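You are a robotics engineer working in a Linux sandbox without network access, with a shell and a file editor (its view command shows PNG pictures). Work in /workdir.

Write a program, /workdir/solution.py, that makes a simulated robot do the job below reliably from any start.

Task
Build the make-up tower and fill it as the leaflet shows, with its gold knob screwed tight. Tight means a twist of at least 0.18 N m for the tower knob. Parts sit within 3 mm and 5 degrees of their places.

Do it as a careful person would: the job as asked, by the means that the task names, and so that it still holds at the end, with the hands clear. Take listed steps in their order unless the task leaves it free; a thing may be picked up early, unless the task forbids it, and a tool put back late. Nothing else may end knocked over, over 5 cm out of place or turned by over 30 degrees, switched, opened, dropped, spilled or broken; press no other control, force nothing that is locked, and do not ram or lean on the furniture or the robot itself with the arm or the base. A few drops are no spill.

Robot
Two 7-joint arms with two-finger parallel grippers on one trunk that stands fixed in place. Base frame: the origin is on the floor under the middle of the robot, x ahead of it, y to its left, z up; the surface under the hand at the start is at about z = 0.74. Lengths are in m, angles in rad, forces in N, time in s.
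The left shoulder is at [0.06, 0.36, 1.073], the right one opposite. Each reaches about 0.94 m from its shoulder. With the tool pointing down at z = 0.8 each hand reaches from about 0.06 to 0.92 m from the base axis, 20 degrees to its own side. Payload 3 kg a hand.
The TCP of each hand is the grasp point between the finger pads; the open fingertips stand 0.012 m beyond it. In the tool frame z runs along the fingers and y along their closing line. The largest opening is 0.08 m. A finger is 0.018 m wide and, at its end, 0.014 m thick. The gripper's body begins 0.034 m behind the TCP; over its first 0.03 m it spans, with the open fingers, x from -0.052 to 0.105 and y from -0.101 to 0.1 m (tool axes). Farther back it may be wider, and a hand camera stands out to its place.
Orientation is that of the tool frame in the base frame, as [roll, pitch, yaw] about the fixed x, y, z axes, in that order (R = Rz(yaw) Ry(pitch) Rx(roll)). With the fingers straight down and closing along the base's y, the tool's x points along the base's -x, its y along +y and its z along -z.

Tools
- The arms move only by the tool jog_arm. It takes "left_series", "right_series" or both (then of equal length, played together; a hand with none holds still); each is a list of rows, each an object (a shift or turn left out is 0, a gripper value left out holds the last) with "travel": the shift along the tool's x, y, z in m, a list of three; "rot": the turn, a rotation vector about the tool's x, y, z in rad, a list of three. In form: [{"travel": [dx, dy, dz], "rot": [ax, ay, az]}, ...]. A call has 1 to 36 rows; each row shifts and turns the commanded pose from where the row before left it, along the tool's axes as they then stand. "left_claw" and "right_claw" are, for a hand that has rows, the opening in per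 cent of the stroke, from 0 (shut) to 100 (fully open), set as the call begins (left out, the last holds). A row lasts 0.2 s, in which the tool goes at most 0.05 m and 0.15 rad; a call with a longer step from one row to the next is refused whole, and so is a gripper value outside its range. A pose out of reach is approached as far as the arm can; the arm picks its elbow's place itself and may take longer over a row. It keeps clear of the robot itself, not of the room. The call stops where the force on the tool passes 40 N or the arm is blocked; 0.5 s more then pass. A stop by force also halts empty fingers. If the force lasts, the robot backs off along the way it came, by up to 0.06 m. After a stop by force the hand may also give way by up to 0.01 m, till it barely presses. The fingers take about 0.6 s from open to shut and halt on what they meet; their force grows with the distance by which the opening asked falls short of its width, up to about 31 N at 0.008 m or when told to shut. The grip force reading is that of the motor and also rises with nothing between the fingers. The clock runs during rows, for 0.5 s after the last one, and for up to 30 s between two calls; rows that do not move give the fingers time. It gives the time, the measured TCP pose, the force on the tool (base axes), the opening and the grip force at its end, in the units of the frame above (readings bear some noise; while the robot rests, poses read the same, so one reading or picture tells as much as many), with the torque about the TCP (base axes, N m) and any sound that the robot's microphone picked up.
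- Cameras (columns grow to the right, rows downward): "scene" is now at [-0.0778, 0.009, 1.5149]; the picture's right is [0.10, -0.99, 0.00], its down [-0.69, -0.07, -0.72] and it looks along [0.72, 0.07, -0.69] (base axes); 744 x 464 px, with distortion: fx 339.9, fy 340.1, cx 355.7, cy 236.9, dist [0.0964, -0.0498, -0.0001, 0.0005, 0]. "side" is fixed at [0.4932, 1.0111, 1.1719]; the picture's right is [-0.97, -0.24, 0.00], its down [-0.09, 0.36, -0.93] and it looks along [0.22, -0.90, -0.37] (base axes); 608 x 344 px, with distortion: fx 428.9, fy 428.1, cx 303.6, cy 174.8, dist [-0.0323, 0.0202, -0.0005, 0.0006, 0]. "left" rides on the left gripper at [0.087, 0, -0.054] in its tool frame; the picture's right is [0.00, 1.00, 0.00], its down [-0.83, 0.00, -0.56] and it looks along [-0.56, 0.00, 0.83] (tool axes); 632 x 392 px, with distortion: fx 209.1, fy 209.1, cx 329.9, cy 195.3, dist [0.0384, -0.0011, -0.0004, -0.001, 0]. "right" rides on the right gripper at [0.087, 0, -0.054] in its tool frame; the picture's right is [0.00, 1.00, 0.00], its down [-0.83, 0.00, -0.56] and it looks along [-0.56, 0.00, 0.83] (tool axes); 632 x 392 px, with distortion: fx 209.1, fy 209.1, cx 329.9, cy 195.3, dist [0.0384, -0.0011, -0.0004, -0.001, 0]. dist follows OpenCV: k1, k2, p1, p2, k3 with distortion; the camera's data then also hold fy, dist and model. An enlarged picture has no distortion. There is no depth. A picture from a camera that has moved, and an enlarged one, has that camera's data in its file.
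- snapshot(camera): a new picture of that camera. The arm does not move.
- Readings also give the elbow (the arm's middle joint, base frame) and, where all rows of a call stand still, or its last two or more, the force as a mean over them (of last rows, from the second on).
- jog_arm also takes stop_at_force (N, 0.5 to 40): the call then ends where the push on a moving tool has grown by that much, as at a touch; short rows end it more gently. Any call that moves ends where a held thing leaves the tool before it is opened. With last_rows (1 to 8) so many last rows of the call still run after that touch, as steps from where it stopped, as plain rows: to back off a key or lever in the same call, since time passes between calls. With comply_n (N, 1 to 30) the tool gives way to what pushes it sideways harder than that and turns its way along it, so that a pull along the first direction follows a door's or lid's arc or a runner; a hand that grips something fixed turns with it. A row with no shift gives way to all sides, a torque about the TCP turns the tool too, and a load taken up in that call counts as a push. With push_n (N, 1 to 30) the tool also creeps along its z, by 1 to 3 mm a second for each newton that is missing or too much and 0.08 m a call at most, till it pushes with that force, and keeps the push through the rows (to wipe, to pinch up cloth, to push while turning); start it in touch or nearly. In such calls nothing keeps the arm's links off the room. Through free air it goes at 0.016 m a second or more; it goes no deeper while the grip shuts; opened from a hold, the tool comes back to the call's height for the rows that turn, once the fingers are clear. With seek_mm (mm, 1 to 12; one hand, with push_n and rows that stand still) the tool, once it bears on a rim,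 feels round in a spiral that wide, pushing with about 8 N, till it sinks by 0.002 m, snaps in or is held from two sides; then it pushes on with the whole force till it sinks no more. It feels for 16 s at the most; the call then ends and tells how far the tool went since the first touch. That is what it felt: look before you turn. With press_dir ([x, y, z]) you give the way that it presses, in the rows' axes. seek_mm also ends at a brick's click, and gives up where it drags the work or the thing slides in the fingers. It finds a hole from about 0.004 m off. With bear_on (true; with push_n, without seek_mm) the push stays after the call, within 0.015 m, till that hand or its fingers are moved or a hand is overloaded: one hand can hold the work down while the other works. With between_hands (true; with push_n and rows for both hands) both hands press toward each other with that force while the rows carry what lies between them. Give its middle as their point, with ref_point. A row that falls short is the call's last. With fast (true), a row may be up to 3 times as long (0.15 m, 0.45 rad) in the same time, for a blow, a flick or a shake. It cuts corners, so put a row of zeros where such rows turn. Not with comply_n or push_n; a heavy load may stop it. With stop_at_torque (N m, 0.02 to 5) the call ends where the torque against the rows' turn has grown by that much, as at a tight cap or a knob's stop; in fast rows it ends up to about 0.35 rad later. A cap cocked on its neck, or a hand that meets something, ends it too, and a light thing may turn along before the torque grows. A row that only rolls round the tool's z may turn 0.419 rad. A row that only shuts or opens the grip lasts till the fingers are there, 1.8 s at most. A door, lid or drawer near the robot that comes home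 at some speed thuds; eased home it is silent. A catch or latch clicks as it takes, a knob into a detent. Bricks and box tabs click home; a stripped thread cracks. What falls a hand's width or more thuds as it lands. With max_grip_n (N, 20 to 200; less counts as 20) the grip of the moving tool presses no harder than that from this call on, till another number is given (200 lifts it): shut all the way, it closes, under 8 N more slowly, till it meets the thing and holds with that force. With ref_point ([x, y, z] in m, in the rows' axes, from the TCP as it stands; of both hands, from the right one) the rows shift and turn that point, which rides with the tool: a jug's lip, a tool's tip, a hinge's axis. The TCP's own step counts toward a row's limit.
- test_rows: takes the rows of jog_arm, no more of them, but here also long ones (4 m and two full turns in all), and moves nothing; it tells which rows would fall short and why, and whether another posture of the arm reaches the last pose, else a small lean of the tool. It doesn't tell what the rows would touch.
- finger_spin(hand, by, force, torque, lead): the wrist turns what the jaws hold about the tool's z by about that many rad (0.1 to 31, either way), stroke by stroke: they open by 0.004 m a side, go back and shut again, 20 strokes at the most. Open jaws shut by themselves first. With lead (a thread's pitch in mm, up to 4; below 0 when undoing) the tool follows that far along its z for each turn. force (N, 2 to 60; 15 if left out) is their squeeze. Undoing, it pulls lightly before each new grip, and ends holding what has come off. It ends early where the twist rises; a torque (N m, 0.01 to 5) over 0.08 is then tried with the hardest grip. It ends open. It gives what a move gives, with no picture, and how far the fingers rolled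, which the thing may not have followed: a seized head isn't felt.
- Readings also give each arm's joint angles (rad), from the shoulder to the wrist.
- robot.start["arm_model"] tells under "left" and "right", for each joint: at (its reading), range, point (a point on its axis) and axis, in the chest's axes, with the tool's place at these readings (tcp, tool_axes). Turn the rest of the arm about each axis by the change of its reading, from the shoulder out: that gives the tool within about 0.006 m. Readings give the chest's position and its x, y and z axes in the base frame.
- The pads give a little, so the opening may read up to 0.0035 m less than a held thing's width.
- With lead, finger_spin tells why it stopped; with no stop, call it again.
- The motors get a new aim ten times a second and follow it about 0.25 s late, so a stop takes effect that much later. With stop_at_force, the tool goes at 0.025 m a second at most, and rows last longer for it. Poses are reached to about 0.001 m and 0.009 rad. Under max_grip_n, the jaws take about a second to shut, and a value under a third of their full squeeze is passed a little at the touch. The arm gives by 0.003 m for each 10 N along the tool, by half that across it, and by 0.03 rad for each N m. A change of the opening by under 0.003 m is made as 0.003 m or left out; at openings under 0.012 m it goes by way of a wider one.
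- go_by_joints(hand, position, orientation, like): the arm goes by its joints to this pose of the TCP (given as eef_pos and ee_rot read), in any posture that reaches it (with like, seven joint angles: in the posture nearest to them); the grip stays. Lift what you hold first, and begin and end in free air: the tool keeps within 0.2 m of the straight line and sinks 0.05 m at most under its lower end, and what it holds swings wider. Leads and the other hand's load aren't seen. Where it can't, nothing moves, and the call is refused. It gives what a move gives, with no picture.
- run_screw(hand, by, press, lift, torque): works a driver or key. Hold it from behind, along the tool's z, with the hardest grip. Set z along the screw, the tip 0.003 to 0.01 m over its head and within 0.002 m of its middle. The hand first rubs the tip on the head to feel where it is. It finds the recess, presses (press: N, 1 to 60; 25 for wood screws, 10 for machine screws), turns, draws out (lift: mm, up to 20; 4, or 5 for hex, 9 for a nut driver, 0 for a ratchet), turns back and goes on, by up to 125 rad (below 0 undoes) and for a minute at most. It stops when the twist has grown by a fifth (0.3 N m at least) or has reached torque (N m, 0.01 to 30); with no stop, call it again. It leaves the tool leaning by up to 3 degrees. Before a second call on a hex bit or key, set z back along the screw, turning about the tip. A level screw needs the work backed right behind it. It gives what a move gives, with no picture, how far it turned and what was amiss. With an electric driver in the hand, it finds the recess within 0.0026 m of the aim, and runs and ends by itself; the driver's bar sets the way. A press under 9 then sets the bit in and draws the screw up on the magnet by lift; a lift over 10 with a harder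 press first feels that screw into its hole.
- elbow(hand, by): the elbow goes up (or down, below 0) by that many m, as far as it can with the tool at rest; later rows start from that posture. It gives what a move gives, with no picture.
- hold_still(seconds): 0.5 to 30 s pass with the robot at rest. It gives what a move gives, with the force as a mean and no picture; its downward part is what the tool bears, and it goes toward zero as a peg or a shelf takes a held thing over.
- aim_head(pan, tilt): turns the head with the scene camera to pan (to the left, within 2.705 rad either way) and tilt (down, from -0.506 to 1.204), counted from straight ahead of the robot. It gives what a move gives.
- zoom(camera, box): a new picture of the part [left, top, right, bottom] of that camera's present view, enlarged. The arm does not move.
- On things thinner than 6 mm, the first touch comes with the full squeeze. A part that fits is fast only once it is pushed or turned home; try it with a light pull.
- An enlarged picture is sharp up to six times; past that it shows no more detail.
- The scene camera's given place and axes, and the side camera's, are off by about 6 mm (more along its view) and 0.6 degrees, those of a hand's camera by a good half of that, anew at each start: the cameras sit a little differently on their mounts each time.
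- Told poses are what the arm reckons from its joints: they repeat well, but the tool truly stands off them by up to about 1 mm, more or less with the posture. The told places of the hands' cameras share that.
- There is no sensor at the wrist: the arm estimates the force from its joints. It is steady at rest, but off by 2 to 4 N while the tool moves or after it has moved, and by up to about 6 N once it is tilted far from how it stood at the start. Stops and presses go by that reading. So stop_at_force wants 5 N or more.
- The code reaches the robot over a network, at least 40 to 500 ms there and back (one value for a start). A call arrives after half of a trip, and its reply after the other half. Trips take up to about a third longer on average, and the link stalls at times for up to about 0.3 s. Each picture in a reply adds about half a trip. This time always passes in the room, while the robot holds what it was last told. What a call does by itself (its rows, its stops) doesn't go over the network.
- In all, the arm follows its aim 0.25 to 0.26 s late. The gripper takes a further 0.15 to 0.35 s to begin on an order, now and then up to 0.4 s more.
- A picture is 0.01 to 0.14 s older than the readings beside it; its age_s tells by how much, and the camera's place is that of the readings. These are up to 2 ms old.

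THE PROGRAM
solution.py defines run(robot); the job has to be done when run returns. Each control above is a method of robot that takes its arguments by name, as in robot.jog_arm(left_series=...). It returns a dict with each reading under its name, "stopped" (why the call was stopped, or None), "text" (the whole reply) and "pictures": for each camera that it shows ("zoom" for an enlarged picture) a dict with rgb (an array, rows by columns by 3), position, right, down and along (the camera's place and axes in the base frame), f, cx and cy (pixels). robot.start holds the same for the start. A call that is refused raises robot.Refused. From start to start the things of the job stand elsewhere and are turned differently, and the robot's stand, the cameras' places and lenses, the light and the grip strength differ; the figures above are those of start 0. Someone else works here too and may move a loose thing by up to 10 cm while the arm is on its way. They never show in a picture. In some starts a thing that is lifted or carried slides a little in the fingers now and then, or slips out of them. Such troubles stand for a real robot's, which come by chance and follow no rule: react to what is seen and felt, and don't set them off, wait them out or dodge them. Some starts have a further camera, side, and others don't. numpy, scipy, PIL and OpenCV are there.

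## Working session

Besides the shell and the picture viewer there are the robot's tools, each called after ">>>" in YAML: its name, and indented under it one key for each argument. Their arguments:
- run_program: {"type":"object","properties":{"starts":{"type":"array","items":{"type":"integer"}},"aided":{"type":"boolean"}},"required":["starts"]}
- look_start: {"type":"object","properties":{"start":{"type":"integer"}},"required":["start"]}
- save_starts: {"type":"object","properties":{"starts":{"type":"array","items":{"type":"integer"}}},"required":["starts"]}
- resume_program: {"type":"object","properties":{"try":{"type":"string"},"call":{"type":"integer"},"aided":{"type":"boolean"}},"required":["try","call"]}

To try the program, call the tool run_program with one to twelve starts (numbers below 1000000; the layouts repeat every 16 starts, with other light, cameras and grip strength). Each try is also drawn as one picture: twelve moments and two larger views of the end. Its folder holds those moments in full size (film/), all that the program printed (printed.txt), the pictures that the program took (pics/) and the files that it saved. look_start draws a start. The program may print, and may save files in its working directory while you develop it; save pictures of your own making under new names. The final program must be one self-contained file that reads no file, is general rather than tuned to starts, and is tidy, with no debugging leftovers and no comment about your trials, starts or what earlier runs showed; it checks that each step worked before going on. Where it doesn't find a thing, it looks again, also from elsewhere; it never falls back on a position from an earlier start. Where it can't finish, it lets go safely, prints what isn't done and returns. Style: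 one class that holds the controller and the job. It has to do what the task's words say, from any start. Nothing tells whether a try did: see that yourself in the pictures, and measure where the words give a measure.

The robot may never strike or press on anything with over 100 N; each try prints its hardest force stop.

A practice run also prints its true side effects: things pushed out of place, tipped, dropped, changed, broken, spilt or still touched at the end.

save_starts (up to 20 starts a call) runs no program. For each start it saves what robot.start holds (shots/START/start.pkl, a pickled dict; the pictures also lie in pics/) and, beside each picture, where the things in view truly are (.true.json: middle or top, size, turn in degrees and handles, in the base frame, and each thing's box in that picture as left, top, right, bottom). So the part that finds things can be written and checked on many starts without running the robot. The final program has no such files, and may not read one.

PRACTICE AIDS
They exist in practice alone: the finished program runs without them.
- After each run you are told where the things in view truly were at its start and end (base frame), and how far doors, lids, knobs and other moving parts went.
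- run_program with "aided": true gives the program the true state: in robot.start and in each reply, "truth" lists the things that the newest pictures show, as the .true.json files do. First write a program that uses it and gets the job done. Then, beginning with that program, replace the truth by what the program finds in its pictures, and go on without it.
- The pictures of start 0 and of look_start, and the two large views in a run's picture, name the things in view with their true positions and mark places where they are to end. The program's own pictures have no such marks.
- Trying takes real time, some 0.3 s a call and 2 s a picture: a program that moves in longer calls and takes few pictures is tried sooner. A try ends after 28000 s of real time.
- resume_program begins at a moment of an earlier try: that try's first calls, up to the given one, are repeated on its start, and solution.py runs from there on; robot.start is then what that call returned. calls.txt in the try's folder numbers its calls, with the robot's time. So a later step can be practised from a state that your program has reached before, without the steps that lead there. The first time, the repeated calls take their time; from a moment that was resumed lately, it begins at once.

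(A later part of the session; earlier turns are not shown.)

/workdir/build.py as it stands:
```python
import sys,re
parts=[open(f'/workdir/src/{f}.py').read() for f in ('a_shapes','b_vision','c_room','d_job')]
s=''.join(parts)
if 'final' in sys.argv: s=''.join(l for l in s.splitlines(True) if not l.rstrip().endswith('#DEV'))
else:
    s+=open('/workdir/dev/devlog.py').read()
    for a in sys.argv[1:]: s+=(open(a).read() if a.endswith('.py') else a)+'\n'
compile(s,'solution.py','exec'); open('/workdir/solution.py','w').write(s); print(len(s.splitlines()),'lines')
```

>>> run_program:
  starts: [45,46,47,48,49,50]

```text
start 45: the program ran to its end; ended at 1906 s after 944 calls; force stops 0; side effects: none; picture: runs/023_start45/film.png
truly, at the start (base frame, m): tower base middle [0.813, 0.067, 0.757], turned -83.0 degrees; cream pot middle [0.655, 0.657, 0.76], turned 85.0 degrees; divider middle [0.713, 0.554, 0.771], turned 29.0 degrees; cream pot middle [0.668, 0.292, 0.76], turned -108.0 degrees; divider middle [0.73, 0.524, 0.771], turned 29.0 degrees; cream pot middle [0.597, -0.038, 0.76], turned -169.0 degrees; divider middle [0.747, 0.493, 0.771], turned 29.0 degrees; cream pot middle [0.597, 0.376, 0.76], turned -152.0 degrees; divider middle [0.764, 0.463, 0.771], turned 29.0 degrees; tower column middle [0.682, -0.286, 0.784], turned -139.0 degrees; large tier middle [0.817, 0.307, 0.791], turned -94.0 degrees; small tier middle [0.813, -0.198, 0.755], turned -85.0 degrees; serum bottle middle [0.72, -0.125, 0.767], turned 10.0 degrees; black lipstick middle [0.597, -0.181, 0.774], turned 35.0 degrees; serum bottle middle [0.745, -0.373, 0.767], turned 82.0 degrees; black lipstick middle [0.642, -0.137, 0.774], turned 176.0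 degrees
truly, at the end (base frame, m): tower base middle [0.657, 0.032, 0.757], turned 0.0 degrees; cream pot middle [0.704, -0.014, 0.772], turned 56.0 degrees; divider middle [0.657, -0.033, 0.775], turned -90.0 degrees; cream pot middle [0.705, 0.08, 0.772], turned 163.0 degrees; divider middle [0.723, 0.032, 0.775], turned 0.0 degrees; cream pot middle [0.61, -0.015, 0.772], turned 169.0 degrees; divider middle [0.592, 0.032, 0.775], turned 0.0 degrees; cream pot middle [0.611, 0.079, 0.772], turned -151.0 degrees; divider middle [0.658, 0.098, 0.775], turned -90.0 degrees; tower column middle [0.657, 0.032, 0.796], turned -92.0 degrees; large tier middle [0.657, 0.033, 0.873], turned 180.0 degrees; small tier middle [0.657, 0.032, 0.899], turned 0.0 degrees; serum bottle middle [0.703, -0.014, 0.854], turned -81.0 degrees; black lipstick middle [0.657, 0.066, 0.923], turned 64.0 degrees; serum bottle middle [0.611, 0.08, 0.854], turned 124.0 degrees; black lipstick middle [0.657, -0.003, 0.923], turned -154.0 degrees
Setback: the base has slipped out of the fingers.
Setback: the right hand was stopped on its way down: stopped in row 10 (right hand): the force on the tool changed by as much as was asked; the commanded pose now lies on the row's line, as far along as the tool got.
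Setback: the divider has slipped out of the fingers.
Setback: the small tier has slipped out of the fingers.
Setback: the knob has slipped out of the fingers.
The tower is built and filled, and its knob is tight.

start 46: the program ran to its end; ended at 1098 s after 654 calls; force stops 0; side effects: none; picture: runs/023_start46/film.png
truly, at the start (base frame, m): tower base middle [0.75, 0.006, 0.757], turned -95.0 degrees; cream pot middle [0.593, 0.238, 0.76], turned 57.0 degrees; divider middle [0.634, 0.423, 0.771], turned 22.0 degrees; cream pot middle [0.597, 0.169, 0.76], turned -87.0 degrees; divider middle [0.647, 0.391, 0.771], turned 22.0 degrees; cream pot middle [0.553, -0.034, 0.76], turned 128.0 degrees; divider middle [0.661, 0.359, 0.771], turned 22.0 degrees; cream pot middle [0.69, 0.177, 0.76], turned -47.0 degrees; divider middle [0.674, 0.326, 0.771], turned 22.0 degrees; tower column middle [0.626, -0.272, 0.784], turned 160.0 degrees; large tier middle [0.906, 0.272, 0.791], turned -148.0 degrees; small tier middle [0.88, -0.278, 0.755], turned -73.0 degrees; serum bottle middle [0.763, -0.408, 0.767], turned 139.0 degrees; black lipstick middle [0.783, -0.297, 0.774], turned -139.0 degrees; serum bottle middle [0.735, -0.245, 0.767], turned -149.0 degrees; black lipstick middle [0.588, 0.048, 0.774], turned -115.0 degrees
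truly, at the end (base frame, m): tower base middle [0.723, -0.003, 0.757], turned -90.0 degrees; cream pot middle [0.769, 0.044, 0.772], turned -18.0 degrees; divider middle [0.788, -0.003, 0.775], turned 0.0 degrees; cream pot middle [0.77, -0.05, 0.772], turned -11.0 degrees; divider middle [0.722, -0.069, 0.775], turned -91.0 degrees; cream pot middle [0.675, -0.05, 0.772], turned 99.0 degrees; divider middle [0.723, 0.063, 0.775], turned -90.0 degrees; cream pot middle [0.676, 0.044, 0.772], turned -33.0 degrees; divider middle [0.656, -0.003, 0.775], turned 0.0 degrees; tower column middle [0.723, -0.002, 0.796], turned -90.0 degrees; large tier middle [0.723, -0.003, 0.873], turned 91.0 degrees; small tier middle [0.723, -0.002, 0.899], turned -89.0 degrees; serum bottle middle [0.677, -0.05, 0.854], turned 139.0 degrees; black lipstick middle [0.688, -0.003, 0.923], turned 176.0 degrees; serum bottle middle [0.77, -0.049, 0.854], turned 151.0 degrees; black lipstick middle [0.757, -0.002, 0.923], turned -84.0 degrees
The tower is built and filled, and its knob is tight.

start 47: the program ran to its end; ended at 1280 s after 662 calls; force stops 0; side effects: none; picture: runs/023_start47/film.png
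truly, at the start (base frame, m): tower base middle [0.804, 0.08, 0.757], turned -80.0 degrees; cream pot middle [0.886, 0.466, 0.76], turned -72.0 degrees; divider middle [0.621, 0.498, 0.771], turned 27.0 degrees; cream pot middle [0.631, 0.159, 0.76], turned 47.0 degrees; divider middle [0.637, 0.467, 0.771], turned 27.0 degrees; cream pot middle [0.71, 0.327, 0.76], turned -93.0 degrees; divider middle [0.653, 0.436, 0.771], turned 27.0 degrees; cream pot middle [0.596, 0.306, 0.76], turned 76.0 degrees; divider middle [0.669, 0.404, 0.771], turned 27.0 degrees; tower column middle [0.615, -0.059, 0.784], turned 24.0 degrees; large tier middle [0.845, 0.317, 0.791], turned 177.0 degrees; small tier middle [0.906, -0.253, 0.755], turned -20.0 degrees; serum bottle middle [0.79, -0.447, 0.767], turned 16.0 degrees; black lipstick middle [0.676, -0.13, 0.774], turned 171.0 degrees; serum bottle middle [0.738, -0.207, 0.767], turned -26.0 degrees; black lipstick middle [0.688, -0.281, 0.774], turned 151.0 degrees
truly, at the end (base frame, m): tower base middle [0.678, 0.012, 0.757], turned 180.0 degrees; cream pot middle [0.724, -0.035, 0.772], turned -117.0 degrees; divider middle [0.678, -0.053, 0.775], turned -90.0 degrees; cream pot middle [0.725, 0.059, 0.772], turned -28.0 degrees; divider middle [0.612, 0.012, 0.775], turned 0.0 degrees; cream pot middle [0.631, 0.059, 0.772], turned -93.0 degrees; divider middle [0.743, 0.012, 0.775], turned 0.0 degrees; cream pot middle [0.631, -0.034, 0.772], turned 16.0 degrees; divider middle [0.678, 0.078, 0.775], turned -90.0 degrees; tower column middle [0.678, 0.013, 0.796], turned 0.0 degrees; large tier middle [0.678, 0.013, 0.873], turned -180.0 degrees; small tier middle [0.678, 0.013, 0.899], turned 90.0 degrees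; serum bottle middle [0.632, -0.034, 0.854], turned 18.0 degrees; black lipstick middle [0.643, 0.013, 0.923], turned 111.0 degrees; serum bottle middle [0.632, 0.06, 0.854], turned 93.0 degrees; black lipstick middle [0.712, 0.013, 0.923], turned 105.0 degrees
The tower is built and filled, and its knob is tight.

start 48: the program ran to its end; ended at 1154 s after 652 calls; force stops 0; side effects: none; picture: runs/023_start48/film.png
truly, at the start (base frame, m): tower base middle [0.778, 0.111, 0.757], turned -89.0 degrees; cream pot middle [0.895, 0.514, 0.76], turned 74.0 degrees; divider middle [0.633, 0.514, 0.771], turned -2.0 degrees; cream pot middle [0.612, 0.227, 0.76], turned -6.0 degrees; divider middle [0.632, 0.479, 0.771], turned -2.0 degrees; cream pot middle [0.606, 0.093, 0.76], turned -17.0 degrees; divider middle [0.631, 0.444, 0.771], turned -2.0 degrees; cream pot middle [0.71, 0.329, 0.76], turned -41.0 degrees; divider middle [0.629, 0.409, 0.771], turned -2.0 degrees; tower column middle [0.656, -0.261, 0.784], turned -144.0 degrees; large tier middle [0.855, 0.354, 0.791], turned -90.0 degrees; small tier middle [0.935, -0.248, 0.755], turned -4.0 degrees; serum bottle middle [0.835, -0.312, 0.767], turned -13.0 degrees; black lipstick middle [0.696, -0.347, 0.774], turned -21.0 degrees; serum bottle middle [0.682, -0.106, 0.767], turned 134.0 degrees; black lipstick middle [0.661, -0.045, 0.774], turned 106.0 degrees
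truly, at the end (base frame, m): tower base middle [0.658, 0.058, 0.757], turned -90.0 degrees; cream pot middle [0.705, 0.106, 0.772], turned -46.0 degrees; divider middle [0.658, -0.007, 0.775], turned -90.0 degrees; cream pot middle [0.611, 0.105, 0.772], turned 10.0 degrees; divider middle [0.657, 0.124, 0.775], turned -90.0 degrees; cream pot middle [0.611, 0.012, 0.772], turned -78.0 degrees; divider middle [0.723, 0.059, 0.775], turned 0.0 degrees; cream pot middle [0.704, 0.012, 0.772], turned -41.0 degrees; divider middle [0.592, 0.058, 0.775], turned 0.0 degrees; tower column middle [0.658, 0.059, 0.796], turned -180.0 degrees; large tier middle [0.658, 0.059, 0.873], turned -179.0 degrees; small tier middle [0.658, 0.059, 0.899], turned 1.0 degrees; serum bottle middle [0.704, 0.107, 0.854], turned -59.0 degrees; black lipstick middle [0.658, 0.093, 0.923], turned 25.0 degrees; serum bottle middle [0.612, 0.012, 0.854], turned -135.0 degrees; black lipstick middle [0.658, 0.025, 0.923], turned 125.0 degrees
The tower is built and filled, and its knob is tight.

start 49: the program ran to its end; ended at 1064 s after 631 calls; force stops 0; side effects: none; picture: runs/023_start49/film.png
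truly, at the start (base frame, m): tower base middle [0.768, -0.069, 0.757], turned -82.0 degrees; cream pot middle [0.716, 0.444, 0.76], turned 173.0 degrees; divider middle [0.65, 0.369, 0.771], turned 1.0 degrees; cream pot middle [0.597, -0.025, 0.76], turned -159.0 degrees; divider middle [0.651, 0.334, 0.771], turned 1.0 degrees; cream pot middle [0.786, 0.105, 0.76], turned -99.0 degrees; divider middle [0.651, 0.299, 0.771], turned 1.0 degrees; cream pot middle [0.681, 0.144, 0.76], turned -35.0 degrees; divider middle [0.651, 0.264, 0.771], turned 1.0 degrees; tower column middle [0.72, -0.31, 0.784], turned -96.0 degrees; large tier middle [0.828, 0.237, 0.791], turned -89.0 degrees; small tier middle [0.698, -0.547, 0.755], turned 108.0 degrees; serum bottle middle [0.652, -0.382, 0.767], turned -75.0 degrees; black lipstick middle [0.612, -0.149, 0.774], turned 37.0 degrees; serum bottle middle [0.706, -0.375, 0.767], turned -108.0 degrees; black lipstick middle [0.807, -0.245, 0.774], turned -179.0 degrees
truly, at the end (base frame, m): tower base middle [0.668, -0.014, 0.757], turned -90.0 degrees; cream pot middle [0.714, 0.032, 0.772], turned 113.0 degrees; divider middle [0.602, -0.014, 0.775], turned 0.0 degrees; cream pot middle [0.621, 0.033, 0.772], turned -128.0 degrees; divider middle [0.733, -0.014, 0.775], turned 1.0 degrees; cream pot middle [0.714, -0.06, 0.772], turned -83.0 degrees; divider middle [0.667, -0.079, 0.775], turned -90.0 degrees; cream pot middle [0.62, -0.061, 0.772], turned -109.0 degrees; divider middle [0.667, 0.053, 0.775], turned -90.0 degrees; tower column middle [0.667, -0.013, 0.796], turned -90.0 degrees; large tier middle [0.667, -0.013, 0.873], turned -90.0 degrees; small tier middle [0.667, -0.013, 0.899], turned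 90.0 degrees; serum bottle middle [0.713, 0.034, 0.854], turned -120.0 degrees; black lipstick middle [0.701, -0.013, 0.923], turned -23.0 degrees; serum bottle middle [0.713, -0.06, 0.854], turned -152.0 degrees; black lipstick middle [0.666, 0.021, 0.923], turned -147.0 degrees
The tower is built and filled, and its knob is tight.

start 50: the program ran to its end; ended at 1835 s after 894 calls; force stops 0; side effects: none; picture: runs/023_start50/film.png
truly, at the start (base frame, m): tower base middle [0.76, 0.053, 0.757], turned -78.0 degrees; cream pot middle [0.586, 0.017, 0.76], turned 168.0 degrees; divider middle [0.655, 0.51, 0.771], turned 15.0 degrees; cream pot middle [0.586, 0.16, 0.76], turned -4.0 degrees; divider middle [0.664, 0.476, 0.771], turned 15.0 degrees; cream pot middle [0.652, 0.307, 0.76], turned -98.0 degrees; divider middle [0.673, 0.442, 0.771], turned 15.0 degrees; cream pot middle [0.662, 0.234, 0.76], turned -74.0 degrees; divider middle [0.682, 0.408, 0.771], turned 15.0 degrees; tower column middle [0.783, -0.332, 0.784], turned -59.0 degrees; large tier middle [0.855, 0.305, 0.791], turned -93.0 degrees; small tier middle [0.903, -0.192, 0.755], turned 82.0 degrees; serum bottle middle [0.656, -0.147, 0.767], turned 36.0 degrees; black lipstick middle [0.732, -0.312, 0.774], turned 25.0 degrees; serum bottle middle [0.783, -0.396, 0.767], turned 172.0 degrees; black lipstick middle [0.58, -0.077, 0.774], turned 152.0 degrees
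truly, at the end (base frame, m): tower base middle [0.673, 0.033, 0.757], turned -90.0 degrees; cream pot middle [0.719, -0.014, 0.772], turned -168.0 degrees; divider middle [0.673, -0.033, 0.775], turned -90.0 degrees; cream pot middle [0.626, -0.014, 0.772], turned -114.0 degrees; divider middle [0.738, 0.033, 0.775], turned 0.0 degrees; cream pot middle [0.72, 0.08, 0.772], turned 171.0 degrees; divider middle [0.608, 0.032, 0.775], turned 0.0 degrees; cream pot middle [0.627, 0.079, 0.772], turned -58.0 degrees; divider middle [0.673, 0.099, 0.775], turned -90.0 degrees; tower column middle [0.673, 0.033, 0.796], turned -2.0 degrees; large tier middle [0.673, 0.033, 0.873], turned -180.0 degrees; small tier middle [0.673, 0.033, 0.899], turned -180.0 degrees; serum bottle middle [0.72, -0.014, 0.854], turned -26.0 degrees; black lipstick middle [0.674, -0.002, 0.923], turned 71.0 degrees; serum bottle middle [0.626, 0.079, 0.854], turned -143.0 degrees; black lipstick middle [0.638, 0.033, 0.923], turned 107.0 degrees
Setback: the pot has slipped out of the fingers.
Setback: the bottle has slipped out of the fingers.
Setback: the small tier has slipped out of the fingers.
The tower is built and filled, and its knob is tight.
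```

```bash
cd /workdir && python dev/dg.py 023 && grep -i "knob\|twist\|went" runs/023_start45/printed.txt | head; ls runs/023_start45
```

```text
start45  potR. basL~0.2
  !76 the base has slipped out of the fingers [F102 bas 814,66,740 z1.0 0.75/0.93] basL~0.2. potL. potL. potR
  !175 the right hand was stopped on its way down: stoppe [F200 pot 658,-383,740 z1.0 0.68/0.84] potR. potL. divL. divL. divL. divL
  !347 the divider has slipped out of the fingers [F402 div 758,509,760 z-0.0 0.86/0.78] divL{1.6>0.0,0.6>1.0}. [F434 div 678,383,741 z1.0 0.61/0.94] divL. colR. larL. botR. botR. botR. botR~0.2. smaR
  !611 the small tier has slipped out of the fingers [F636 sma 809,-199,740 z1.0 0.67/0.89] smaR. knoR~0.6. knoR
  !690 the knob has slipped out of the fingers [F713 kno 747,-423,759 z-1.0 0.70/0.86] knoR{3.1>1.9,0.8>0.5}(-1.6) [F747 kno 684,-422,755 z-0.0 0.69/0.72] knoR{1.6>0.3,0.5>0.8}<SLID@763>. [F780 kno 683,-462,740 z1.0 0.65/0.87] knoR(7.6) sp17 sp15 sp4 tw[-4.2 -3.9] tw[0.68 0.19] lipR. lipR. lipR. lipR. tw[0.24 0.36] min lip-14
start46  basL. potL. potR. potR. potL. divL. divL. divL. divL~0.2. colR. larL~0.4. botR. botR. botR. botR~0.2. smaR~0.4. knoR~0.2. knoR(8.2) sp18 sp15 sp4 tw[-5.89 -4.87] tw[2.81 1.93] tw[-2.28 -2.21] lipR. lipR. lipR. lipL~0.2. tw[1.08 1.29] min pot-11
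start47  colR. basL~0.2. potL. potL. potL. potL~0.4. divL. divL. divL. divL. colR. larL. botR. botR(-1.2) botR. botR~0.4. smaR~0.4. lipR. knoR(8.3) sp18 sp15 sp4 tw[-5.83 -5.64] tw[0.91 0.3 ] lipR. lipR. lipR. lipR~0.2. tw[ 0.48 -0.03] min pot-11
start48  potL. lipR. basL. potL. potL. potL. potL~0.4. divL. divL. divL. divL(1.2) colR. larL~0.2. botR. botR. botR. botR. smaR~0.8. knoR(8.2) sp19 sp15 sp3 tw[-6.08 -5.72] tw[1.17 0.71] lipR. lipR. lipR~0.2. lipR~0.6. tw[0.96 0.96] min pot-16
start49  potL. basR. potL. potL. potL. potL~0.2. divL. divL. divL. divL. colR. larL. botR. botR. botR. botR. smaR. knoR(8.8) sp19 sp15 sp5 tw[-4.17 -3.89] tw[0.22 0.19] lipR. lipR. lipR. lipR~0.4. tw[0.13 0.71] min pot-20
start50  potL. basL. potL. potL<SLID@128>. potR
  !146 the pot has slipped out of the fingers [F201 pot 646,-48,797 z-0.9 0.29/0.80] potR{2.8>1.9,0.3>0.6}(-8.0) [F234 pot 682,-483,761 z0.0 0.60/0.78] potR{1.6>0.3,0.5>0.8}. [F266 pot 663,-496,740 z1.0 0.72/0.86] potR. potL. divL. divL. divL. divL. colR. larL~0.2. botR(-1.3) botR. botR. botR
  !559 the bottle has slipped out of the fingers [F613 bot 702,-254,754 z-0.0 0.70/0.59] botR{1.6>0.0,0.9>0.7}(1.3) [F650 bot 782,-447,740 z1.0 0.61/0.87] botR. smaR~0.6
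  !681 the small tier has slipped out of the fingers [F704 sma 903,-193,740 z1.0 0.70/0.89] smaR~0.6. knoR(8.9) sp18 sp15 sp3 tw[-3.99 -2.99] tw[0.85 0.59] lipR. lipR. lipR. lipR~0.2. tw[0.02 0.26] min pot-17
Setback: the knob has slipped out of the fingers.
The tower is built and filled, and its knob is tight.
calls.txt
film
film.png
fits.pkl
log.txt
pics
printed.txt
solution.py
```

View /workdir/runs/023_start45/film.png

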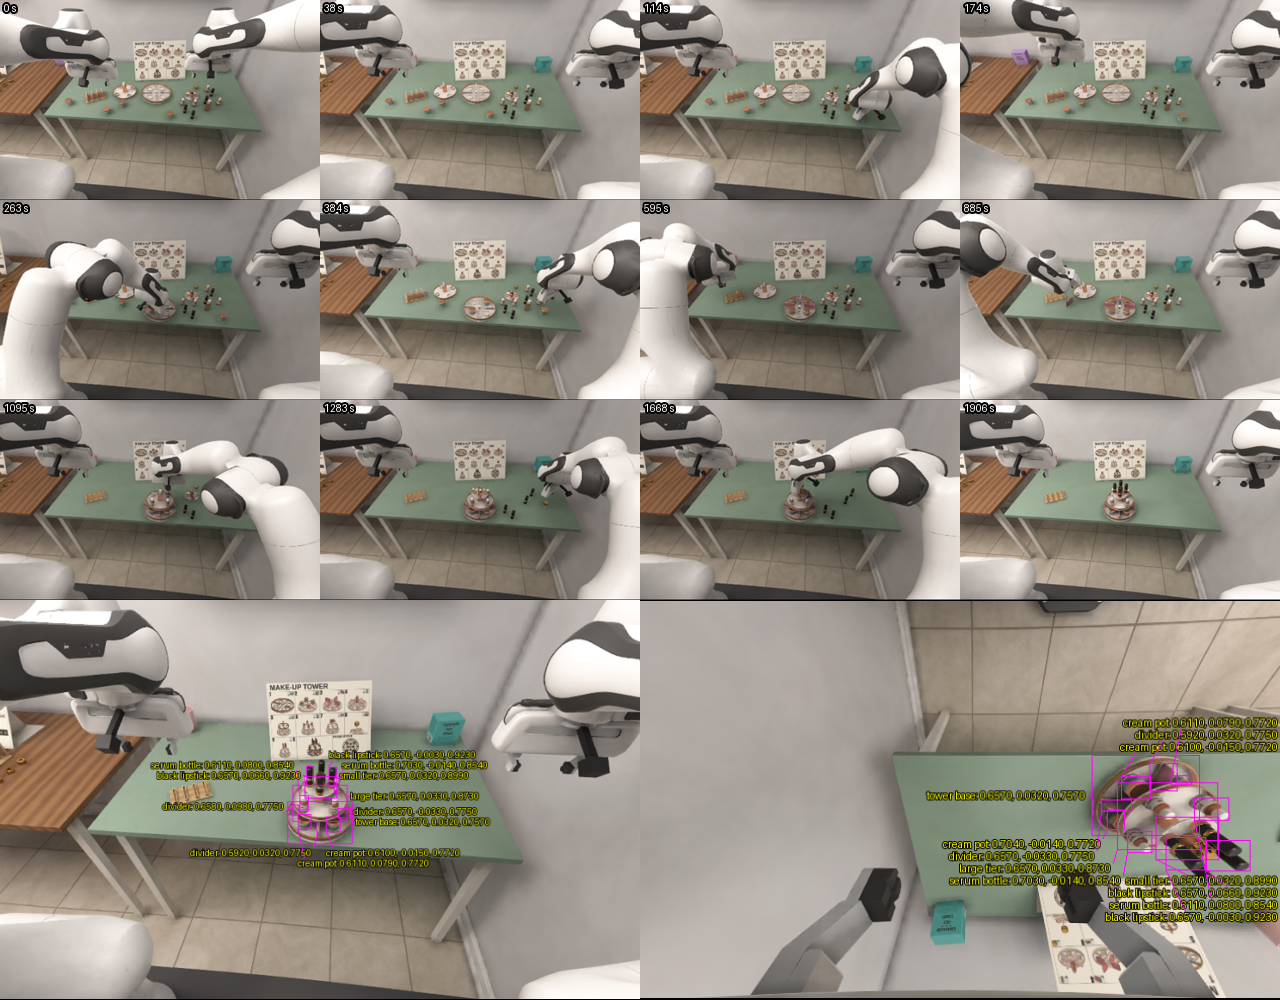

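```bash
cd /workdir && awk -F'[][ ]' '$2>=165 && $2<=215' runs/023_start45/log.txt | grep -v "tries" | cut -c1-230 | grep -v "^\[1[89][0-9].*jog\|^\[17[6-9].*jog"; grep -n "PICK pot" runs/023_start45/log.txt | cut -c1-200 | head -3
```

```text
[165 307]   jog l 1 [704. -15. 785.] err [ 0.39 -0.15 -0.3 ] [-5.  8. -5.] F [ 1.1  0.  -0.4] gap 51.40 {'claw': 65.0} 
[166 309]   jog l 6 [704. -15. 867.] err [ 0.69 -0.25 -0.31] [-5.  8. -5.] F [ 1.8 -0.1 -0.1] gap 51.40 {} 
[168 310]   refit pot d [-0.06  0.18  0.07] [ 1.  7. -0.] z 752.41 sup 0.97 108
[168 310 real 356] PICK pot right [ 607. -363.  740.] -> [610. -14. 753.] h 20 None leans 0.00 0.00 tools 0.00 0.00 cost 0.64 tilt 0.00 yaws 0.79 0.78
[169 315]   jog l 15 [ 440.  380. 1150.] err [-0.8  -1.   -0.16] [ 2. -0. -2.] F [1.6 0.5 0.1] gap 79.50 {'claw': 100.0} 
[169 315]   elbow before l [ -38.  429. 1377.] [ 0.37 -0.61 -0.35  2.41 -0.2   1.31  0.14] [-0.8  -1.   -0.16] 
[170 316]   elbow after l [ -40.  397. 1382.] [ 0.2  -0.58 -0.2   2.42 -0.12  1.3   0.06] [-0.6  -0.9   0.14] 
[171 319]   jog r 10 [ 607. -363.  867.] err [-0.61  1.15 -0.69] [-1. -2. -2.] F [ 0.3  0.2 -1.7] gap 51.80 {'claw': 65.0} 
[173 320]   around lipstick [ 643. -137.] 0.00
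[174 320]   refit pot d [ 0.78  0.13 -0.12] [-0. -1. -0.] z 739.69 sup 0.96 115
[175 325]   jog r 11 [ 608. -362.  772.] err [ 0.26  0.23 20.03] [ 6. -5. -0.] F [ 0.1 -1.   0.4] gap 51.80 {'orce': 9} stopped in row 10 (right hand): the force on the tool changed by as much as was asked; the commanded pose now 
[175 325] SETBACK the right hand was stopped on its way down: stopped in row 10 (right hand): the force on the tool changed by as much as was asked; the commanded pose now lies on the row's line, as far along as the tool got
[187 337] survey tower 0.81 0.86 1.0 lar80/87 (80/87) sma71/85 (71/85) rac53/91 (53/91) 34/96|-34/34|-36/51 30/88|-15/33|-32/57 32/93|-16/24|-30/44 17/94|-22/21|-23/48 col74/89 (73/89) pot81/79 pot77/76 (72/45) lip60/86 lip61/85 l
[200 374] NOTE fallen pot [ 659. -384.  766.] -> [ 658.1 -383.4  740.3] axis [-0.  0.  1.] col 0.68 sup 0.84 450
[200 374 real 426] PICK pot right [ 658. -383.  740.] -> [610. -14. 753.] h 20 None leans 0.00 0.00 tools 0.00 0.00 cost 0.64 tilt 0.00 yaws 0.62 0.78
[201 384]   jog r 23 [ 658. -383.  866.] err [ 0.33  0.13 -0.07] [-1.  0. -3.] F [-0.3  0.3  0. ] gap 51.80 {'claw': 65.0} 
[203 385]   around lipstick [ 829. -341.] 0.11
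[203 385]   around bottle [ 883. -318.] 0.01
[203 385]   around bottle [ 716. -207.] 0.00
[204 385]   refit pot d [ 0.58 -0.06 -0.6 ] [ 2. -1. -0.] z 739.40 sup 0.97 116
[205 391]   jog r 11 [ 659. -383.  771.] err [-0.4   0.4   0.42] [ 1.  1. -5.] F [ 0.5  1.4 -0.3] gap 51.80 {'orce': 9} 
[207 392]   refit pot d [-0.32  0.08  0.54] [-0. -1. -0.] z 739.94 sup 0.99 106
[208 394]   jog r 1 [ 658. -383.  771.] err [-0.39 -0.19  0.52] [-5. -3. -5.] F [ 1.   0.5 -0.1] gap 40.30 {'ip_n': 20, 'claw': 0.0} 
[209 398]   jog r 17 [610. -14. 887.] err [-0.33 -0.09  1.8 ] [-5. -2. -1.] F [ 0.6  0.3 -1.3] gap 40.30 {} 
[211 400]   around lipstick [ 598. -182.] 0.05
[212 400]   refit base d [ 0.13 -0.49 -0.38] [-3. -1. -2.] z 740.07 sup 0.91 376
[213 400]   grip pot d [-0.1  -0.29 -0.05] [-7. -2. -0.] z 856.09 sup 0.96 96
[214 406]   jog r 11 [611. -15. 794.] err [ 0.34 -0.26  0.59] [-3. -6. -2.] F [ 0.5 -0.7 -1.2] gap 40.30 {'orce': 9} 
23:[44 69 real 93] PICK pot right [597. -39. 740.] -> [ 608. -362.  740.] h 20 None leans 0.00 0.00 tools 0.00 0.00 cost 0.00 tilt 0.00 yaws 1.31 0.79
91:[123 238 real 272] PICK pot left [598. 377. 740.] -> [611.  79. 752.] h 20 None leans 0.00 0.00 tools 0.00 0.00 cost 0.62 tilt 0.00 yaws -0.78 -0.79
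111:[145 273 real 313] PICK pot left [654. 657. 740.] -> [704. -14. 752.] h 20 None leans 0.00 0.00 tools 0.00 0.00 cost 0.63 tilt 0.00 yaws -0.26 -0.79
```

```bash
cd /workdir && for s in 45 50; do grep -B4 "SETBACK.*slipped" runs/023_start$s/log.txt | grep -v "refit\|around" | cut -c1-200 | sed 's/err.*F/F/' ; grep "PICK" runs/023_start$s/log.txt | cut -c1-90 | grep "^\[\(13[0-9]\|54[0-9]\|55[0-9]\) " ; done
```

```text
[72 137]   jog l 11 [813.  67. 775.] F [ 0.7 -0.4 -0.9] gap 25.20 {'orce': 9} 
[75 140]   jog l 1 [813.  67. 776.] F [-0.1  2.2 -0.2] gap 15.90 {'ip_n': 200, 'claw': 0.0} 
[76 142]   jog l 21 [657.  33. 890.] F [ 1.3 -0.3 -0.6] gap 0.00 {} stopped in row 7 (left hand): the held thing left the tool; the commanded pose is 
[76 142] SETBACK the base has slipped out of the fingers
--
[343 604]   jog l 10 [747. 494. 784.] F [ 1.3 -0.5  1. ] gap 15.90 {'orce': 9} 
[346 607]   jog l 1 [747. 494. 784.] F [ 1.4 -0.1  0.9] gap 4.10 {'ip_n': 200, 'claw': 0.0} 
[347 609]   jog l 19 [590.  32. 890.] F [1.5 0.8 0.5] gap 0.00 {} stopped in row 7 (left hand): the held thing left the tool; the commanded pose is now t
[347 609] SETBACK the divider has slipped out of the fingers
--
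[607 1150]   jog r 9 [ 813. -198.  769.] F [ 0.  -1.2 -0.5] gap 39.20 {'orce': 9} 
[610 1153]   jog r 1 [ 813. -198.  769.] F [ 0.1 -1.2 -0.5] gap 28.90 {'ip_n': 200, 'claw': 0.0} 
[611 1155]   jog r 14 [657.  32. 967.] F [-0.1 -1.6 -0.7] gap 0.00 {} stopped in row 6 (right hand): the held thing left the tool; the commanded pose is 
[611 1155] SETBACK the small tier has slipped out of the fingers
--
[688 1292]   jog r 1 [ 748. -423.  755.] F [-0.3 -0.9 -0.6] gap 37.70 {} 
[689 1293]   jog r 1 [ 748. -423.  755.] F [ 0.5 -0.8 -1.2] gap 27.80 {'ip_n': 200, 'claw': 0.0} 
[690 1295]   jog r 18 [657.  31. 952.] F [-0.8 -1.4  0.6] gap 0.00 {} stopped in row 4 (right hand): the held thing left the tool; the commanded pose is now
[690 1295] SETBACK the knob has slipped out of the fingers
[557 1080 real 1342] PICK bottle right [ 720. -125.  741.] -> [705. -14. 827.] h 38.50 Non
[144 245]   jog r 1 [586. 160. 772.] F [-0.5  1.6  0.2] gap 52.00 {} 
[145 247]   jog r 1 [586. 160. 772.] F [-1.4  0.4  0.6] gap 41.10 {'ip_n': 20, 'claw': 0.0} 
[146 250]   jog r 14 [626. -14. 887.] F [-2.5  1.9  0.1] gap 33.00 {} stopped in row 14 (right hand): the held thing left the tool; the commanded pose is now the 
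[146 250] SETBACK the pot has slipped out of the fingers
--
[555 1008]   jog r 7 [ 726. -259.  791.] F [-1.7  0.9 -2.4] gap 25.20 {'orce': 9} 
[558 1011]   jog r 1 [ 726. -259.  791.] F [-1.2  0.5 -2.3] gap 15.30 {'ip_n': 28, 'claw': 0.0} 
[559 1013]   jog r 16 [720.  78. 902.] F [-1.8  1.3 -1.5] gap 4.10 {} stopped in row 6 (right hand): the held thing left the tool; the commanded pose is 
[559 1013] SETBACK the bottle has slipped out of the fingers
--
[677 1303]   jog r 9 [ 903. -192.  772.] F [-1.7 -0.7 -1.6] gap 39.10 {'orce': 9} 
[680 1306]   jog r 1 [ 903. -192.  772.] F [-1.5 -0.6 -1.4] gap 28.90 {'ip_n': 200, 'claw': 0.0} 
[681 1308]   jog r 20 [672.  32. 970.] F [-2.3  0.7 -0.4] gap 0.00 {} stopped in row 6 (right hand): the held thing left the tool; the commanded pose 
[681 1308] SETBACK the small tier has slipped out of the fingers
[135 228 real 270] PICK pot right [586. 160. 741.] -> [626. -14. 752.] h 20 None leans 0.0
[550 1000 real 1247] PICK bottle right [ 726. -259.  741.] -> [720.  78. 827.] h 38.50 Non
```

```bash
cd /workdir && python build.py dev/drops.py "DROP_KINDS=['pot','column','large tier','bottle','small tier','knob','lipstick']; DROP_EACH=1; DROP_OVER=0.25; DROP_SEED=3; DEV_SETBACKS=13; only('pot','column','large tier','bottle','small tier','knob','lipstick')"
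```

```text
2117 lines
```

>>> run_program:
  starts: [4,5,6,7,8,9]
  aided: true

```text
start 4: the program ran to its end; ended at 1951 s after 958 calls; force stops 0; side effects: none; picture: runs/024_start4/film.png
truly, at the start (base frame, m): tower base middle [0.757, 0.067, 0.757], turned -93.0 degrees; cream pot middle [0.703, 0.623, 0.76], turned -98.0 degrees; divider middle [0.637, 0.518, 0.771], turned 2.0 degrees; cream pot middle [0.61, 0.29, 0.76], turned -124.0 degrees; divider middle [0.638, 0.483, 0.771], turned 2.0 degrees; cream pot middle [0.695, 0.236, 0.76], turned 165.0 degrees; divider middle [0.639, 0.448, 0.771], turned 2.0 degrees; cream pot middle [0.752, 0.483, 0.76], turned -140.0 degrees; divider middle [0.64, 0.413, 0.771], turned 2.0 degrees; tower column middle [0.922, -0.27, 0.784], turned -85.0 degrees; large tier middle [0.84, 0.345, 0.791], turned -90.0 degrees; small tier middle [0.816, -0.233, 0.755], turned -114.0 degrees; serum bottle middle [0.642, -0.378, 0.767], turned 155.0 degrees; black lipstick middle [0.632, -0.14, 0.774], turned 132.0 degrees; serum bottle middle [0.753, -0.404, 0.767], turned 168.0 degrees; black lipstick middle [0.852, -0.1, 0.774], turned 16.0 degrees
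truly, at the end (base frame, m): tower base middle [0.658, 0.032, 0.757], turned -90.0 degrees; cream pot middle [0.704, 0.078, 0.772], turned 157.0 degrees; divider middle [0.637, 0.518, 0.771], turned 2.0 degrees; cream pot middle [0.61, 0.079, 0.772], turned -124.0 degrees; divider middle [0.638, 0.483, 0.771], turned 2.0 degrees; cream pot middle [0.704, -0.014, 0.772], turned 169.0 degrees; divider middle [0.639, 0.448, 0.771], turned 2.0 degrees; cream pot middle [0.611, -0.014, 0.772], turned 110.0 degrees; divider middle [0.64, 0.413, 0.771], turned 2.0 degrees; tower column middle [0.657, 0.032, 0.796], turned -90.0 degrees; large tier middle [0.657, 0.033, 0.873], turned -180.0 degrees; small tier middle [0.657, 0.033, 0.899], turned 0.0 degrees; serum bottle middle [0.703, 0.079, 0.854], turned -159.0 degrees; black lipstick middle [0.657, 0.067, 0.923], turned 163.0 degrees; serum bottle middle [0.61, 0.079, 0.854], turned -148.0 degrees; black lipstick middle [0.622, 0.033, 0.923], turned 1.0 degrees
Setback: the pot has slipped out of the fingers.
Setback: a large tier has been moved.
Setback: the column has slipped out of the fingers.
Setback: the large tier has slipped out of the fingers.
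Setback: the bottle has slipped out of the fingers.
Setback: the small tier has slipped out of the fingers.
Setback: the knob has slipped out of the fingers.
Setback: the lipstick has slipped out of the fingers.
Not done: 4 x divider not in place.

start 5: the program ran to its end; ended at 3791 s after 1537 calls; force stops 0; side effects: none; picture: runs/024_start5/film.png
truly, at the start (base frame, m): tower base middle [0.663, 0.01, 0.757], turned -130.0 degrees; cream pot middle [0.878, 0.152, 0.76], turned 44.0 degrees; divider middle [0.617, 0.35, 0.771], turned 3.0 degrees; cream pot middle [0.898, 0.279, 0.76], turned -115.0 degrees; divider middle [0.618, 0.315, 0.771], turned 3.0 degrees; cream pot middle [0.744, 0.25, 0.76], turned -111.0 degrees; divider middle [0.62, 0.28, 0.771], turned 3.0 degrees; cream pot middle [0.663, 0.537, 0.76], turned -134.0 degrees; divider middle [0.622, 0.245, 0.771], turned 3.0 degrees; tower column middle [0.658, -0.276, 0.784], turned -14.0 degrees; large tier middle [0.832, 0.429, 0.791], turned 171.0 degrees; small tier middle [0.845, -0.253, 0.755], turned -99.0 degrees; serum bottle middle [0.725, -0.338, 0.767], turned -159.0 degrees; black lipstick middle [0.599, -0.336, 0.774], turned -121.0 degrees; serum bottle middle [0.854, -0.488, 0.767], turned 14.0 degrees; black lipstick middle [0.62, -0.182, 0.774], turned -80.0 degrees
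truly, at the end (base frame, m): tower base middle [0.662, 0.003, 0.757], turned -90.0 degrees; cream pot middle [0.708, -0.044, 0.772], turned 155.0 degrees; divider middle [0.617, 0.35, 0.771], turned 3.0 degrees; cream pot middle [0.708, 0.05, 0.772], turned 139.0 degrees; divider middle [0.618, 0.315, 0.771], turned 3.0 degrees; cream pot middle [0.615, -0.044, 0.772], turned 174.0 degrees; divider middle [0.62, 0.28, 0.771], turned 3.0 degrees; cream pot middle [0.614, 0.05, 0.772], turned -148.0 degrees; divider middle [0.622, 0.245, 0.771], turned 3.0 degrees; tower column middle [0.661, 0.002, 0.796], turned -180.0 degrees; large tier middle [0.662, 0.002, 0.873], turned 90.0 degrees; small tier middle [0.845, -0.253, 0.755], turned -99.0 degrees; serum bottle middle [0.7, 0.003, 0.841], turned 168.0 degrees; black lipstick middle [0.599, -0.336, 0.774], turned -121.0 degrees; serum bottle middle [0.615, -0.045, 0.854], turned 74.0 degrees; black lipstick middle [0.62, -0.182, 0.774], turned -80.0 degrees
Setback: the pot has slipped out of the fingers.
Setback: the column has slipped out of the fingers.
Setback: the large tier has slipped out of the fingers.
Setback: the bottle has slipped out of the fingers.
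Setback: no bottle is to be seen.
Setback: no bottle is to be seen.
Setback: no bottle is to be seen.
Setback: no bottle is to be seen.
Setback: no bottle is to be seen.
Setback: no bottle is to be seen.
Setback: no bottle is to be seen.
Setback: no bottle is to be seen.
Setback: no bottle is to be seen.
Setback: no bottle is to be seen.
Not done: 4 x divider not in place, 1 x bottle not in place, 1 x small tier not in place, 1 x knob not in place, 4 x lipstick not in place.

start 6: the program ran to its end; ended at 2290 s after 1013 calls; force stops 0; side effects: none; picture: runs/024_start6/film.png
truly, at the start (base frame, m): tower base middle [0.786, 0.076, 0.757], turned -100.0 degrees; cream pot middle [0.598, 0.266, 0.76], turned 73.0 degrees; divider middle [0.62, 0.559, 0.771], turned 32.0 degrees; cream pot middle [0.586, 0.018, 0.76], turned 100.0 degrees; divider middle [0.639, 0.529, 0.771], turned 32.0 degrees; cream pot middle [0.8, 0.494, 0.76], turned -145.0 degrees; divider middle [0.657, 0.499, 0.771], turned 32.0 degrees; cream pot middle [0.708, 0.29, 0.76], turned -63.0 degrees; divider middle [0.676, 0.47, 0.771], turned 32.0 degrees; tower column middle [0.926, -0.266, 0.784], turned 31.0 degrees; large tier middle [0.844, 0.312, 0.791], turned -88.0 degrees; small tier middle [0.894, -0.138, 0.755], turned -7.0 degrees; serum bottle middle [0.777, -0.201, 0.767], turned -20.0 degrees; black lipstick middle [0.591, 0.08, 0.774], turned 53.0 degrees; serum bottle middle [0.721, -0.11, 0.767], turned 31.0 degrees; black lipstick middle [0.867, -0.299, 0.774], turned 97.0 degrees
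truly, at the end (base frame, m): tower base middle [0.662, 0.027, 0.757], turned -90.0 degrees; cream pot middle [0.708, -0.019, 0.772], turned 88.0 degrees; divider middle [0.62, 0.559, 0.771], turned 32.0 degrees; cream pot middle [0.616, -0.019, 0.772], turned 54.0 degrees; divider middle [0.639, 0.529, 0.771], turned 32.0 degrees; cream pot middle [0.615, 0.075, 0.772], turned -160.0 degrees; divider middle [0.657, 0.499, 0.771], turned 32.0 degrees; cream pot middle [0.709, 0.074, 0.772], turned 163.0 degrees; divider middle [0.676, 0.47, 0.771], turned 32.0 degrees; tower column middle [0.662, 0.027, 0.796], turned 0.0 degrees; large tier middle [0.662, 0.027, 0.873], turned -180.0 degrees; small tier middle [0.662, 0.027, 0.899], turned 0.0 degrees; serum bottle middle [0.709, -0.019, 0.854], turned -81.0 degrees; black lipstick middle [0.662, -0.007, 0.923], turned 38.0 degrees; serum bottle middle [0.709, 0.074, 0.854], turned -130.0 degrees; black lipstick middle [0.627, 0.027, 0.923], turned 82.0 degrees
Setback: the pot has slipped out of the fingers.
Setback: the column has slipped out of the fingers.
Setback: the large tier has slipped out of the fingers.
Setback: the bottle has slipped out of the fingers.
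Setback: the small tier has slipped out of the fingers.
Setback: the knob has slipped out of the fingers.
Setback: the lipstick has slipped out of the fingers.
Not done: 4 x divider not in place.

start 7: the program ran to its end; ended at 1483 s after 706 calls; force stops 0; side effects: none; picture: runs/024_start7/film.png
truly, at the start (base frame, m): tower base middle [0.769, 0.129, 0.757], turned -87.0 degrees; cream pot middle [0.618, 0.394, 0.76], turned -115.0 degrees; divider middle [0.642, 0.568, 0.771], turned 14.0 degrees; cream pot middle [0.575, 0.309, 0.76], turned -71.0 degrees; divider middle [0.651, 0.534, 0.771], turned 14.0 degrees; cream pot middle [0.801, 0.33, 0.76], turned -89.0 degrees; divider middle [0.659, 0.5, 0.771], turned 14.0 degrees; cream pot middle [0.706, 0.305, 0.76], turned -47.0 degrees; divider middle [0.667, 0.466, 0.771], turned 14.0 degrees; tower column middle [0.595, 0.109, 0.784], turned -68.0 degrees; large tier middle [0.944, 0.491, 0.791], turned 110.0 degrees; small tier middle [0.876, -0.107, 0.755], turned -64.0 degrees; serum bottle middle [0.853, -0.341, 0.767], turned 139.0 degrees; black lipstick middle [0.645, -0.051, 0.774], turned -3.0 degrees; serum bottle middle [0.696, -0.315, 0.767], turned 159.0 degrees; black lipstick middle [0.712, -0.194, 0.774], turned 125.0 degrees
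truly, at the end (base frame, m): tower base middle [0.663, 0.093, 0.757], turned -90.0 degrees; cream pot middle [0.709, 0.046, 0.772], turned -116.0 degrees; divider middle [0.642, 0.568, 0.771], turned 14.0 degrees; cream pot middle [0.616, 0.046, 0.772], turned -162.0 degrees; divider middle [0.651, 0.534, 0.771], turned 14.0 degrees; cream pot middle [0.616, 0.139, 0.772], turned -90.0 degrees; divider middle [0.659, 0.5, 0.771], turned 14.0 degrees; cream pot middle [0.709, 0.139, 0.772], turned -136.0 degrees; divider middle [0.667, 0.466, 0.771], turned 14.0 degrees; tower column middle [0.662, 0.093, 0.796], turned 0.0 degrees; large tier middle [0.662, 0.093, 0.873], turned 91.0 degrees; small tier middle [0.948, -0.022, 0.755], turned 33.0 degrees; serum bottle middle [0.707, 0.141, 0.854], turned 110.0 degrees; black lipstick middle [0.645, -0.051, 0.774], turned -3.0 degrees; serum bottle middle [0.615, 0.139, 0.854], turned 86.0 degrees; black lipstick middle [0.822, -0.203, 0.774], turned 125.0 degrees
Setback: the pot has slipped out of the fingers.
Setback: the column has slipped out of the fingers.
Setback: the large tier has slipped out of the fingers.
Setback: the large tier has slipped out of the fingers.
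Setback: the bottle has slipped out of the fingers.
Setback: the small tier has slipped out of the fingers.
Setback: there is no way to take the small tier to its place.
Setback: there is no way to take the small tier to its place.
Setback: there is no way to take the small tier to its place.
Setback: there is no way to take the small tier to its place.
Setback: there is no way to take the small tier to its place.
Setback: there is no way to take the small tier to its place.
Setback: there is no way to take the small tier to its place.
Setback: there is no way to take the small tier to its place.
Not done: 4 x divider not in place, 1 x small tier not in place, 1 x knob not in place, 4 x lipstick not in place.

start 8: the program ran to its end; ended at 3037 s after 1338 calls; force stops 0; side effects: none; picture: runs/024_start8/film.png
truly, at the start (base frame, m): tower base middle [0.82, -0.022, 0.757], turned -94.0 degrees; cream pot middle [0.696, 0.205, 0.76], turned -13.0 degrees; divider middle [0.671, 0.401, 0.771], turned 1.0 degrees; cream pot middle [0.65, 0.075, 0.76], turned 74.0 degrees; divider middle [0.672, 0.366, 0.771], turned 1.0 degrees; cream pot middle [0.804, 0.39, 0.76], turned 43.0 degrees; divider middle [0.672, 0.331, 0.771], turned 1.0 degrees; cream pot middle [0.628, -0.06, 0.76], turned -58.0 degrees; divider middle [0.673, 0.296, 0.771], turned 1.0 degrees; tower column middle [0.648, -0.354, 0.784], turned -28.0 degrees; large tier middle [0.84, 0.245, 0.791], turned -90.0 degrees; small tier middle [0.944, -0.297, 0.755], turned -86.0 degrees; serum bottle middle [0.624, -0.27, 0.767], turned -66.0 degrees; black lipstick middle [0.711, -0.253, 0.774], turned -134.0 degrees; serum bottle middle [0.666, -0.17, 0.767],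 turned -135.0 degrees; black lipstick middle [0.872, -0.466, 0.774], turned -132.0 degrees
truly, at the end (base frame, m): tower base middle [0.668, 0.003, 0.757], turned 0.0 degrees; cream pot middle [0.62, 0.05, 0.772], turned 2.0 degrees; divider middle [0.671, 0.401, 0.771], turned 1.0 degrees; cream pot middle [0.714, -0.044, 0.772], turned 107.0 degrees; divider middle [0.672, 0.366, 0.771], turned 1.0 degrees; cream pot middle [0.622, -0.044, 0.772], turned -47.0 degrees; divider middle [0.672, 0.331, 0.771], turned 1.0 degrees; cream pot middle [0.715, 0.05, 0.772], turned 105.0 degrees; divider middle [0.673, 0.296, 0.771], turned 1.0 degrees; tower column middle [0.667, 0.003, 0.796], turned 90.0 degrees; large tier middle [0.667, 0.004, 0.873], turned -180.0 degrees; small tier middle [0.667, 0.004, 0.899], turned 0.0 degrees; serum bottle middle [0.621, -0.043, 0.854], turned -54.0 degrees; black lipstick middle [0.959, -0.192, 0.75], turned -15.0 degrees; serum bottle middle [0.621, 0.05, 0.854], turned -14.0 degrees; black lipstick middle [0.632, 0.003, 0.923], turned -132.0 degrees
Setback: the pot is not where it was.
Setback: the pot has slipped out of the fingers.
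Setback: the column has slipped out of the fingers.
Setback: the large tier has slipped out of the fingers.
Setback: the bottle has slipped out of the fingers.
Setback: the small tier has slipped out of the fingers.
Setback: the knob has slipped out of the fingers.
Setback: the lipstick has slipped out of the fingers.
Setback: there is no way to take the lipstick to its place.
Setback: there is no way to take the lipstick to its place.
Setback: there is no way to take the lipstick to its place.
Setback: there is no way to take the lipstick to its place.
Setback: there is no way to take the lipstick to its place.
Setback: there is no way to take the lipstick to its place.
Not done: 4 x divider not in place, 1 x lipstick not in place.

start 9: the program ran to its end; ended at 3356 s after 1245 calls; force stops 0; side effects: none; picture: runs/024_start9/film.png
truly, at the start (base frame, m): tower base middle [0.803, 0.048, 0.757], turned -81.0 degrees; cream pot middle [0.824, 0.466, 0.76], turned -9.0 degrees; divider middle [0.668, 0.475, 0.771], turned -5.0 degrees; cream pot middle [0.571, 0.347, 0.76], turned -4.0 degrees; divider middle [0.665, 0.44, 0.771], turned -5.0 degrees; cream pot middle [0.707, 0.291, 0.76], turned -102.0 degrees; divider middle [0.662, 0.405, 0.771], turned -5.0 degrees; cream pot middle [0.621, 0.169, 0.76], turned -53.0 degrees; divider middle [0.659, 0.37, 0.771], turned -5.0 degrees; tower column middle [0.643, -0.141, 0.784], turned 57.0 degrees; large tier middle [0.84, 0.295, 0.791], turned -90.0 degrees; small tier middle [0.813, -0.231, 0.755], turned 118.0 degrees; serum bottle middle [0.7, -0.264, 0.767], turned 54.0 degrees; black lipstick middle [0.695, -0.337, 0.774], turned 178.0 degrees; serum bottle middle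 [0.627, -0.315, 0.767], turned 80.0 degrees; black lipstick middle [0.74, -0.34, 0.774], turned 75.0 degrees
truly, at the end (base frame, m): tower base middle [0.673, 0.007, 0.757], turned 180.0 degrees; cream pot middle [0.719, -0.04, 0.772], turned -24.0 degrees; divider middle [0.668, 0.475, 0.771], turned -5.0 degrees; cream pot middle [0.72, 0.054, 0.772], turned -124.0 degrees; divider middle [0.665, 0.44, 0.771], turned -5.0 degrees; cream pot middle [0.625, -0.039, 0.772], turned 171.0 degrees; divider middle [0.662, 0.405, 0.771], turned -5.0 degrees; cream pot middle [0.626, 0.054, 0.772], turned -38.0 degrees; divider middle [0.659, 0.37, 0.771], turned -5.0 degrees; tower column middle [0.673, 0.008, 0.796], turned 0.0 degrees; large tier middle [0.673, 0.008, 0.873], turned -179.0 degrees; small tier middle [0.678, 0.003, 0.923], turned 86.0 degrees; serum bottle middle [0.72, -0.039, 0.854], turned -5.0 degrees; black lipstick middle [0.695, -0.337, 0.774], turned 178.0 degrees; serum bottle middle [0.627, -0.039, 0.854], turned -146.0 degrees; black lipstick middle [0.74, -0.34, 0.774], turned 75.0 degrees
Setback: the pot has slipped out of the fingers.
Setback: the column has slipped out of the fingers.
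Setback: the large tier has slipped out of the fingers.
Setback: the bottle has slipped out of the fingers.
Setback: the small tier has slipped out of the fingers.
Setback: no small tier is to be seen.
Setback: no small tier is to be seen.
Setback: no small tier is to be seen.
Setback: no small tier is to be seen.
Setback: no small tier is to be seen.
Setback: no small tier is to be seen.
Setback: no small tier is to be seen.
Setback: no small tier is to be seen.
Setback: no small tier is to be seen.
Not done: 4 x divider not in place, 1 x small tier not in place, 1 x knob not in place, 4 x lipstick not in place.
```

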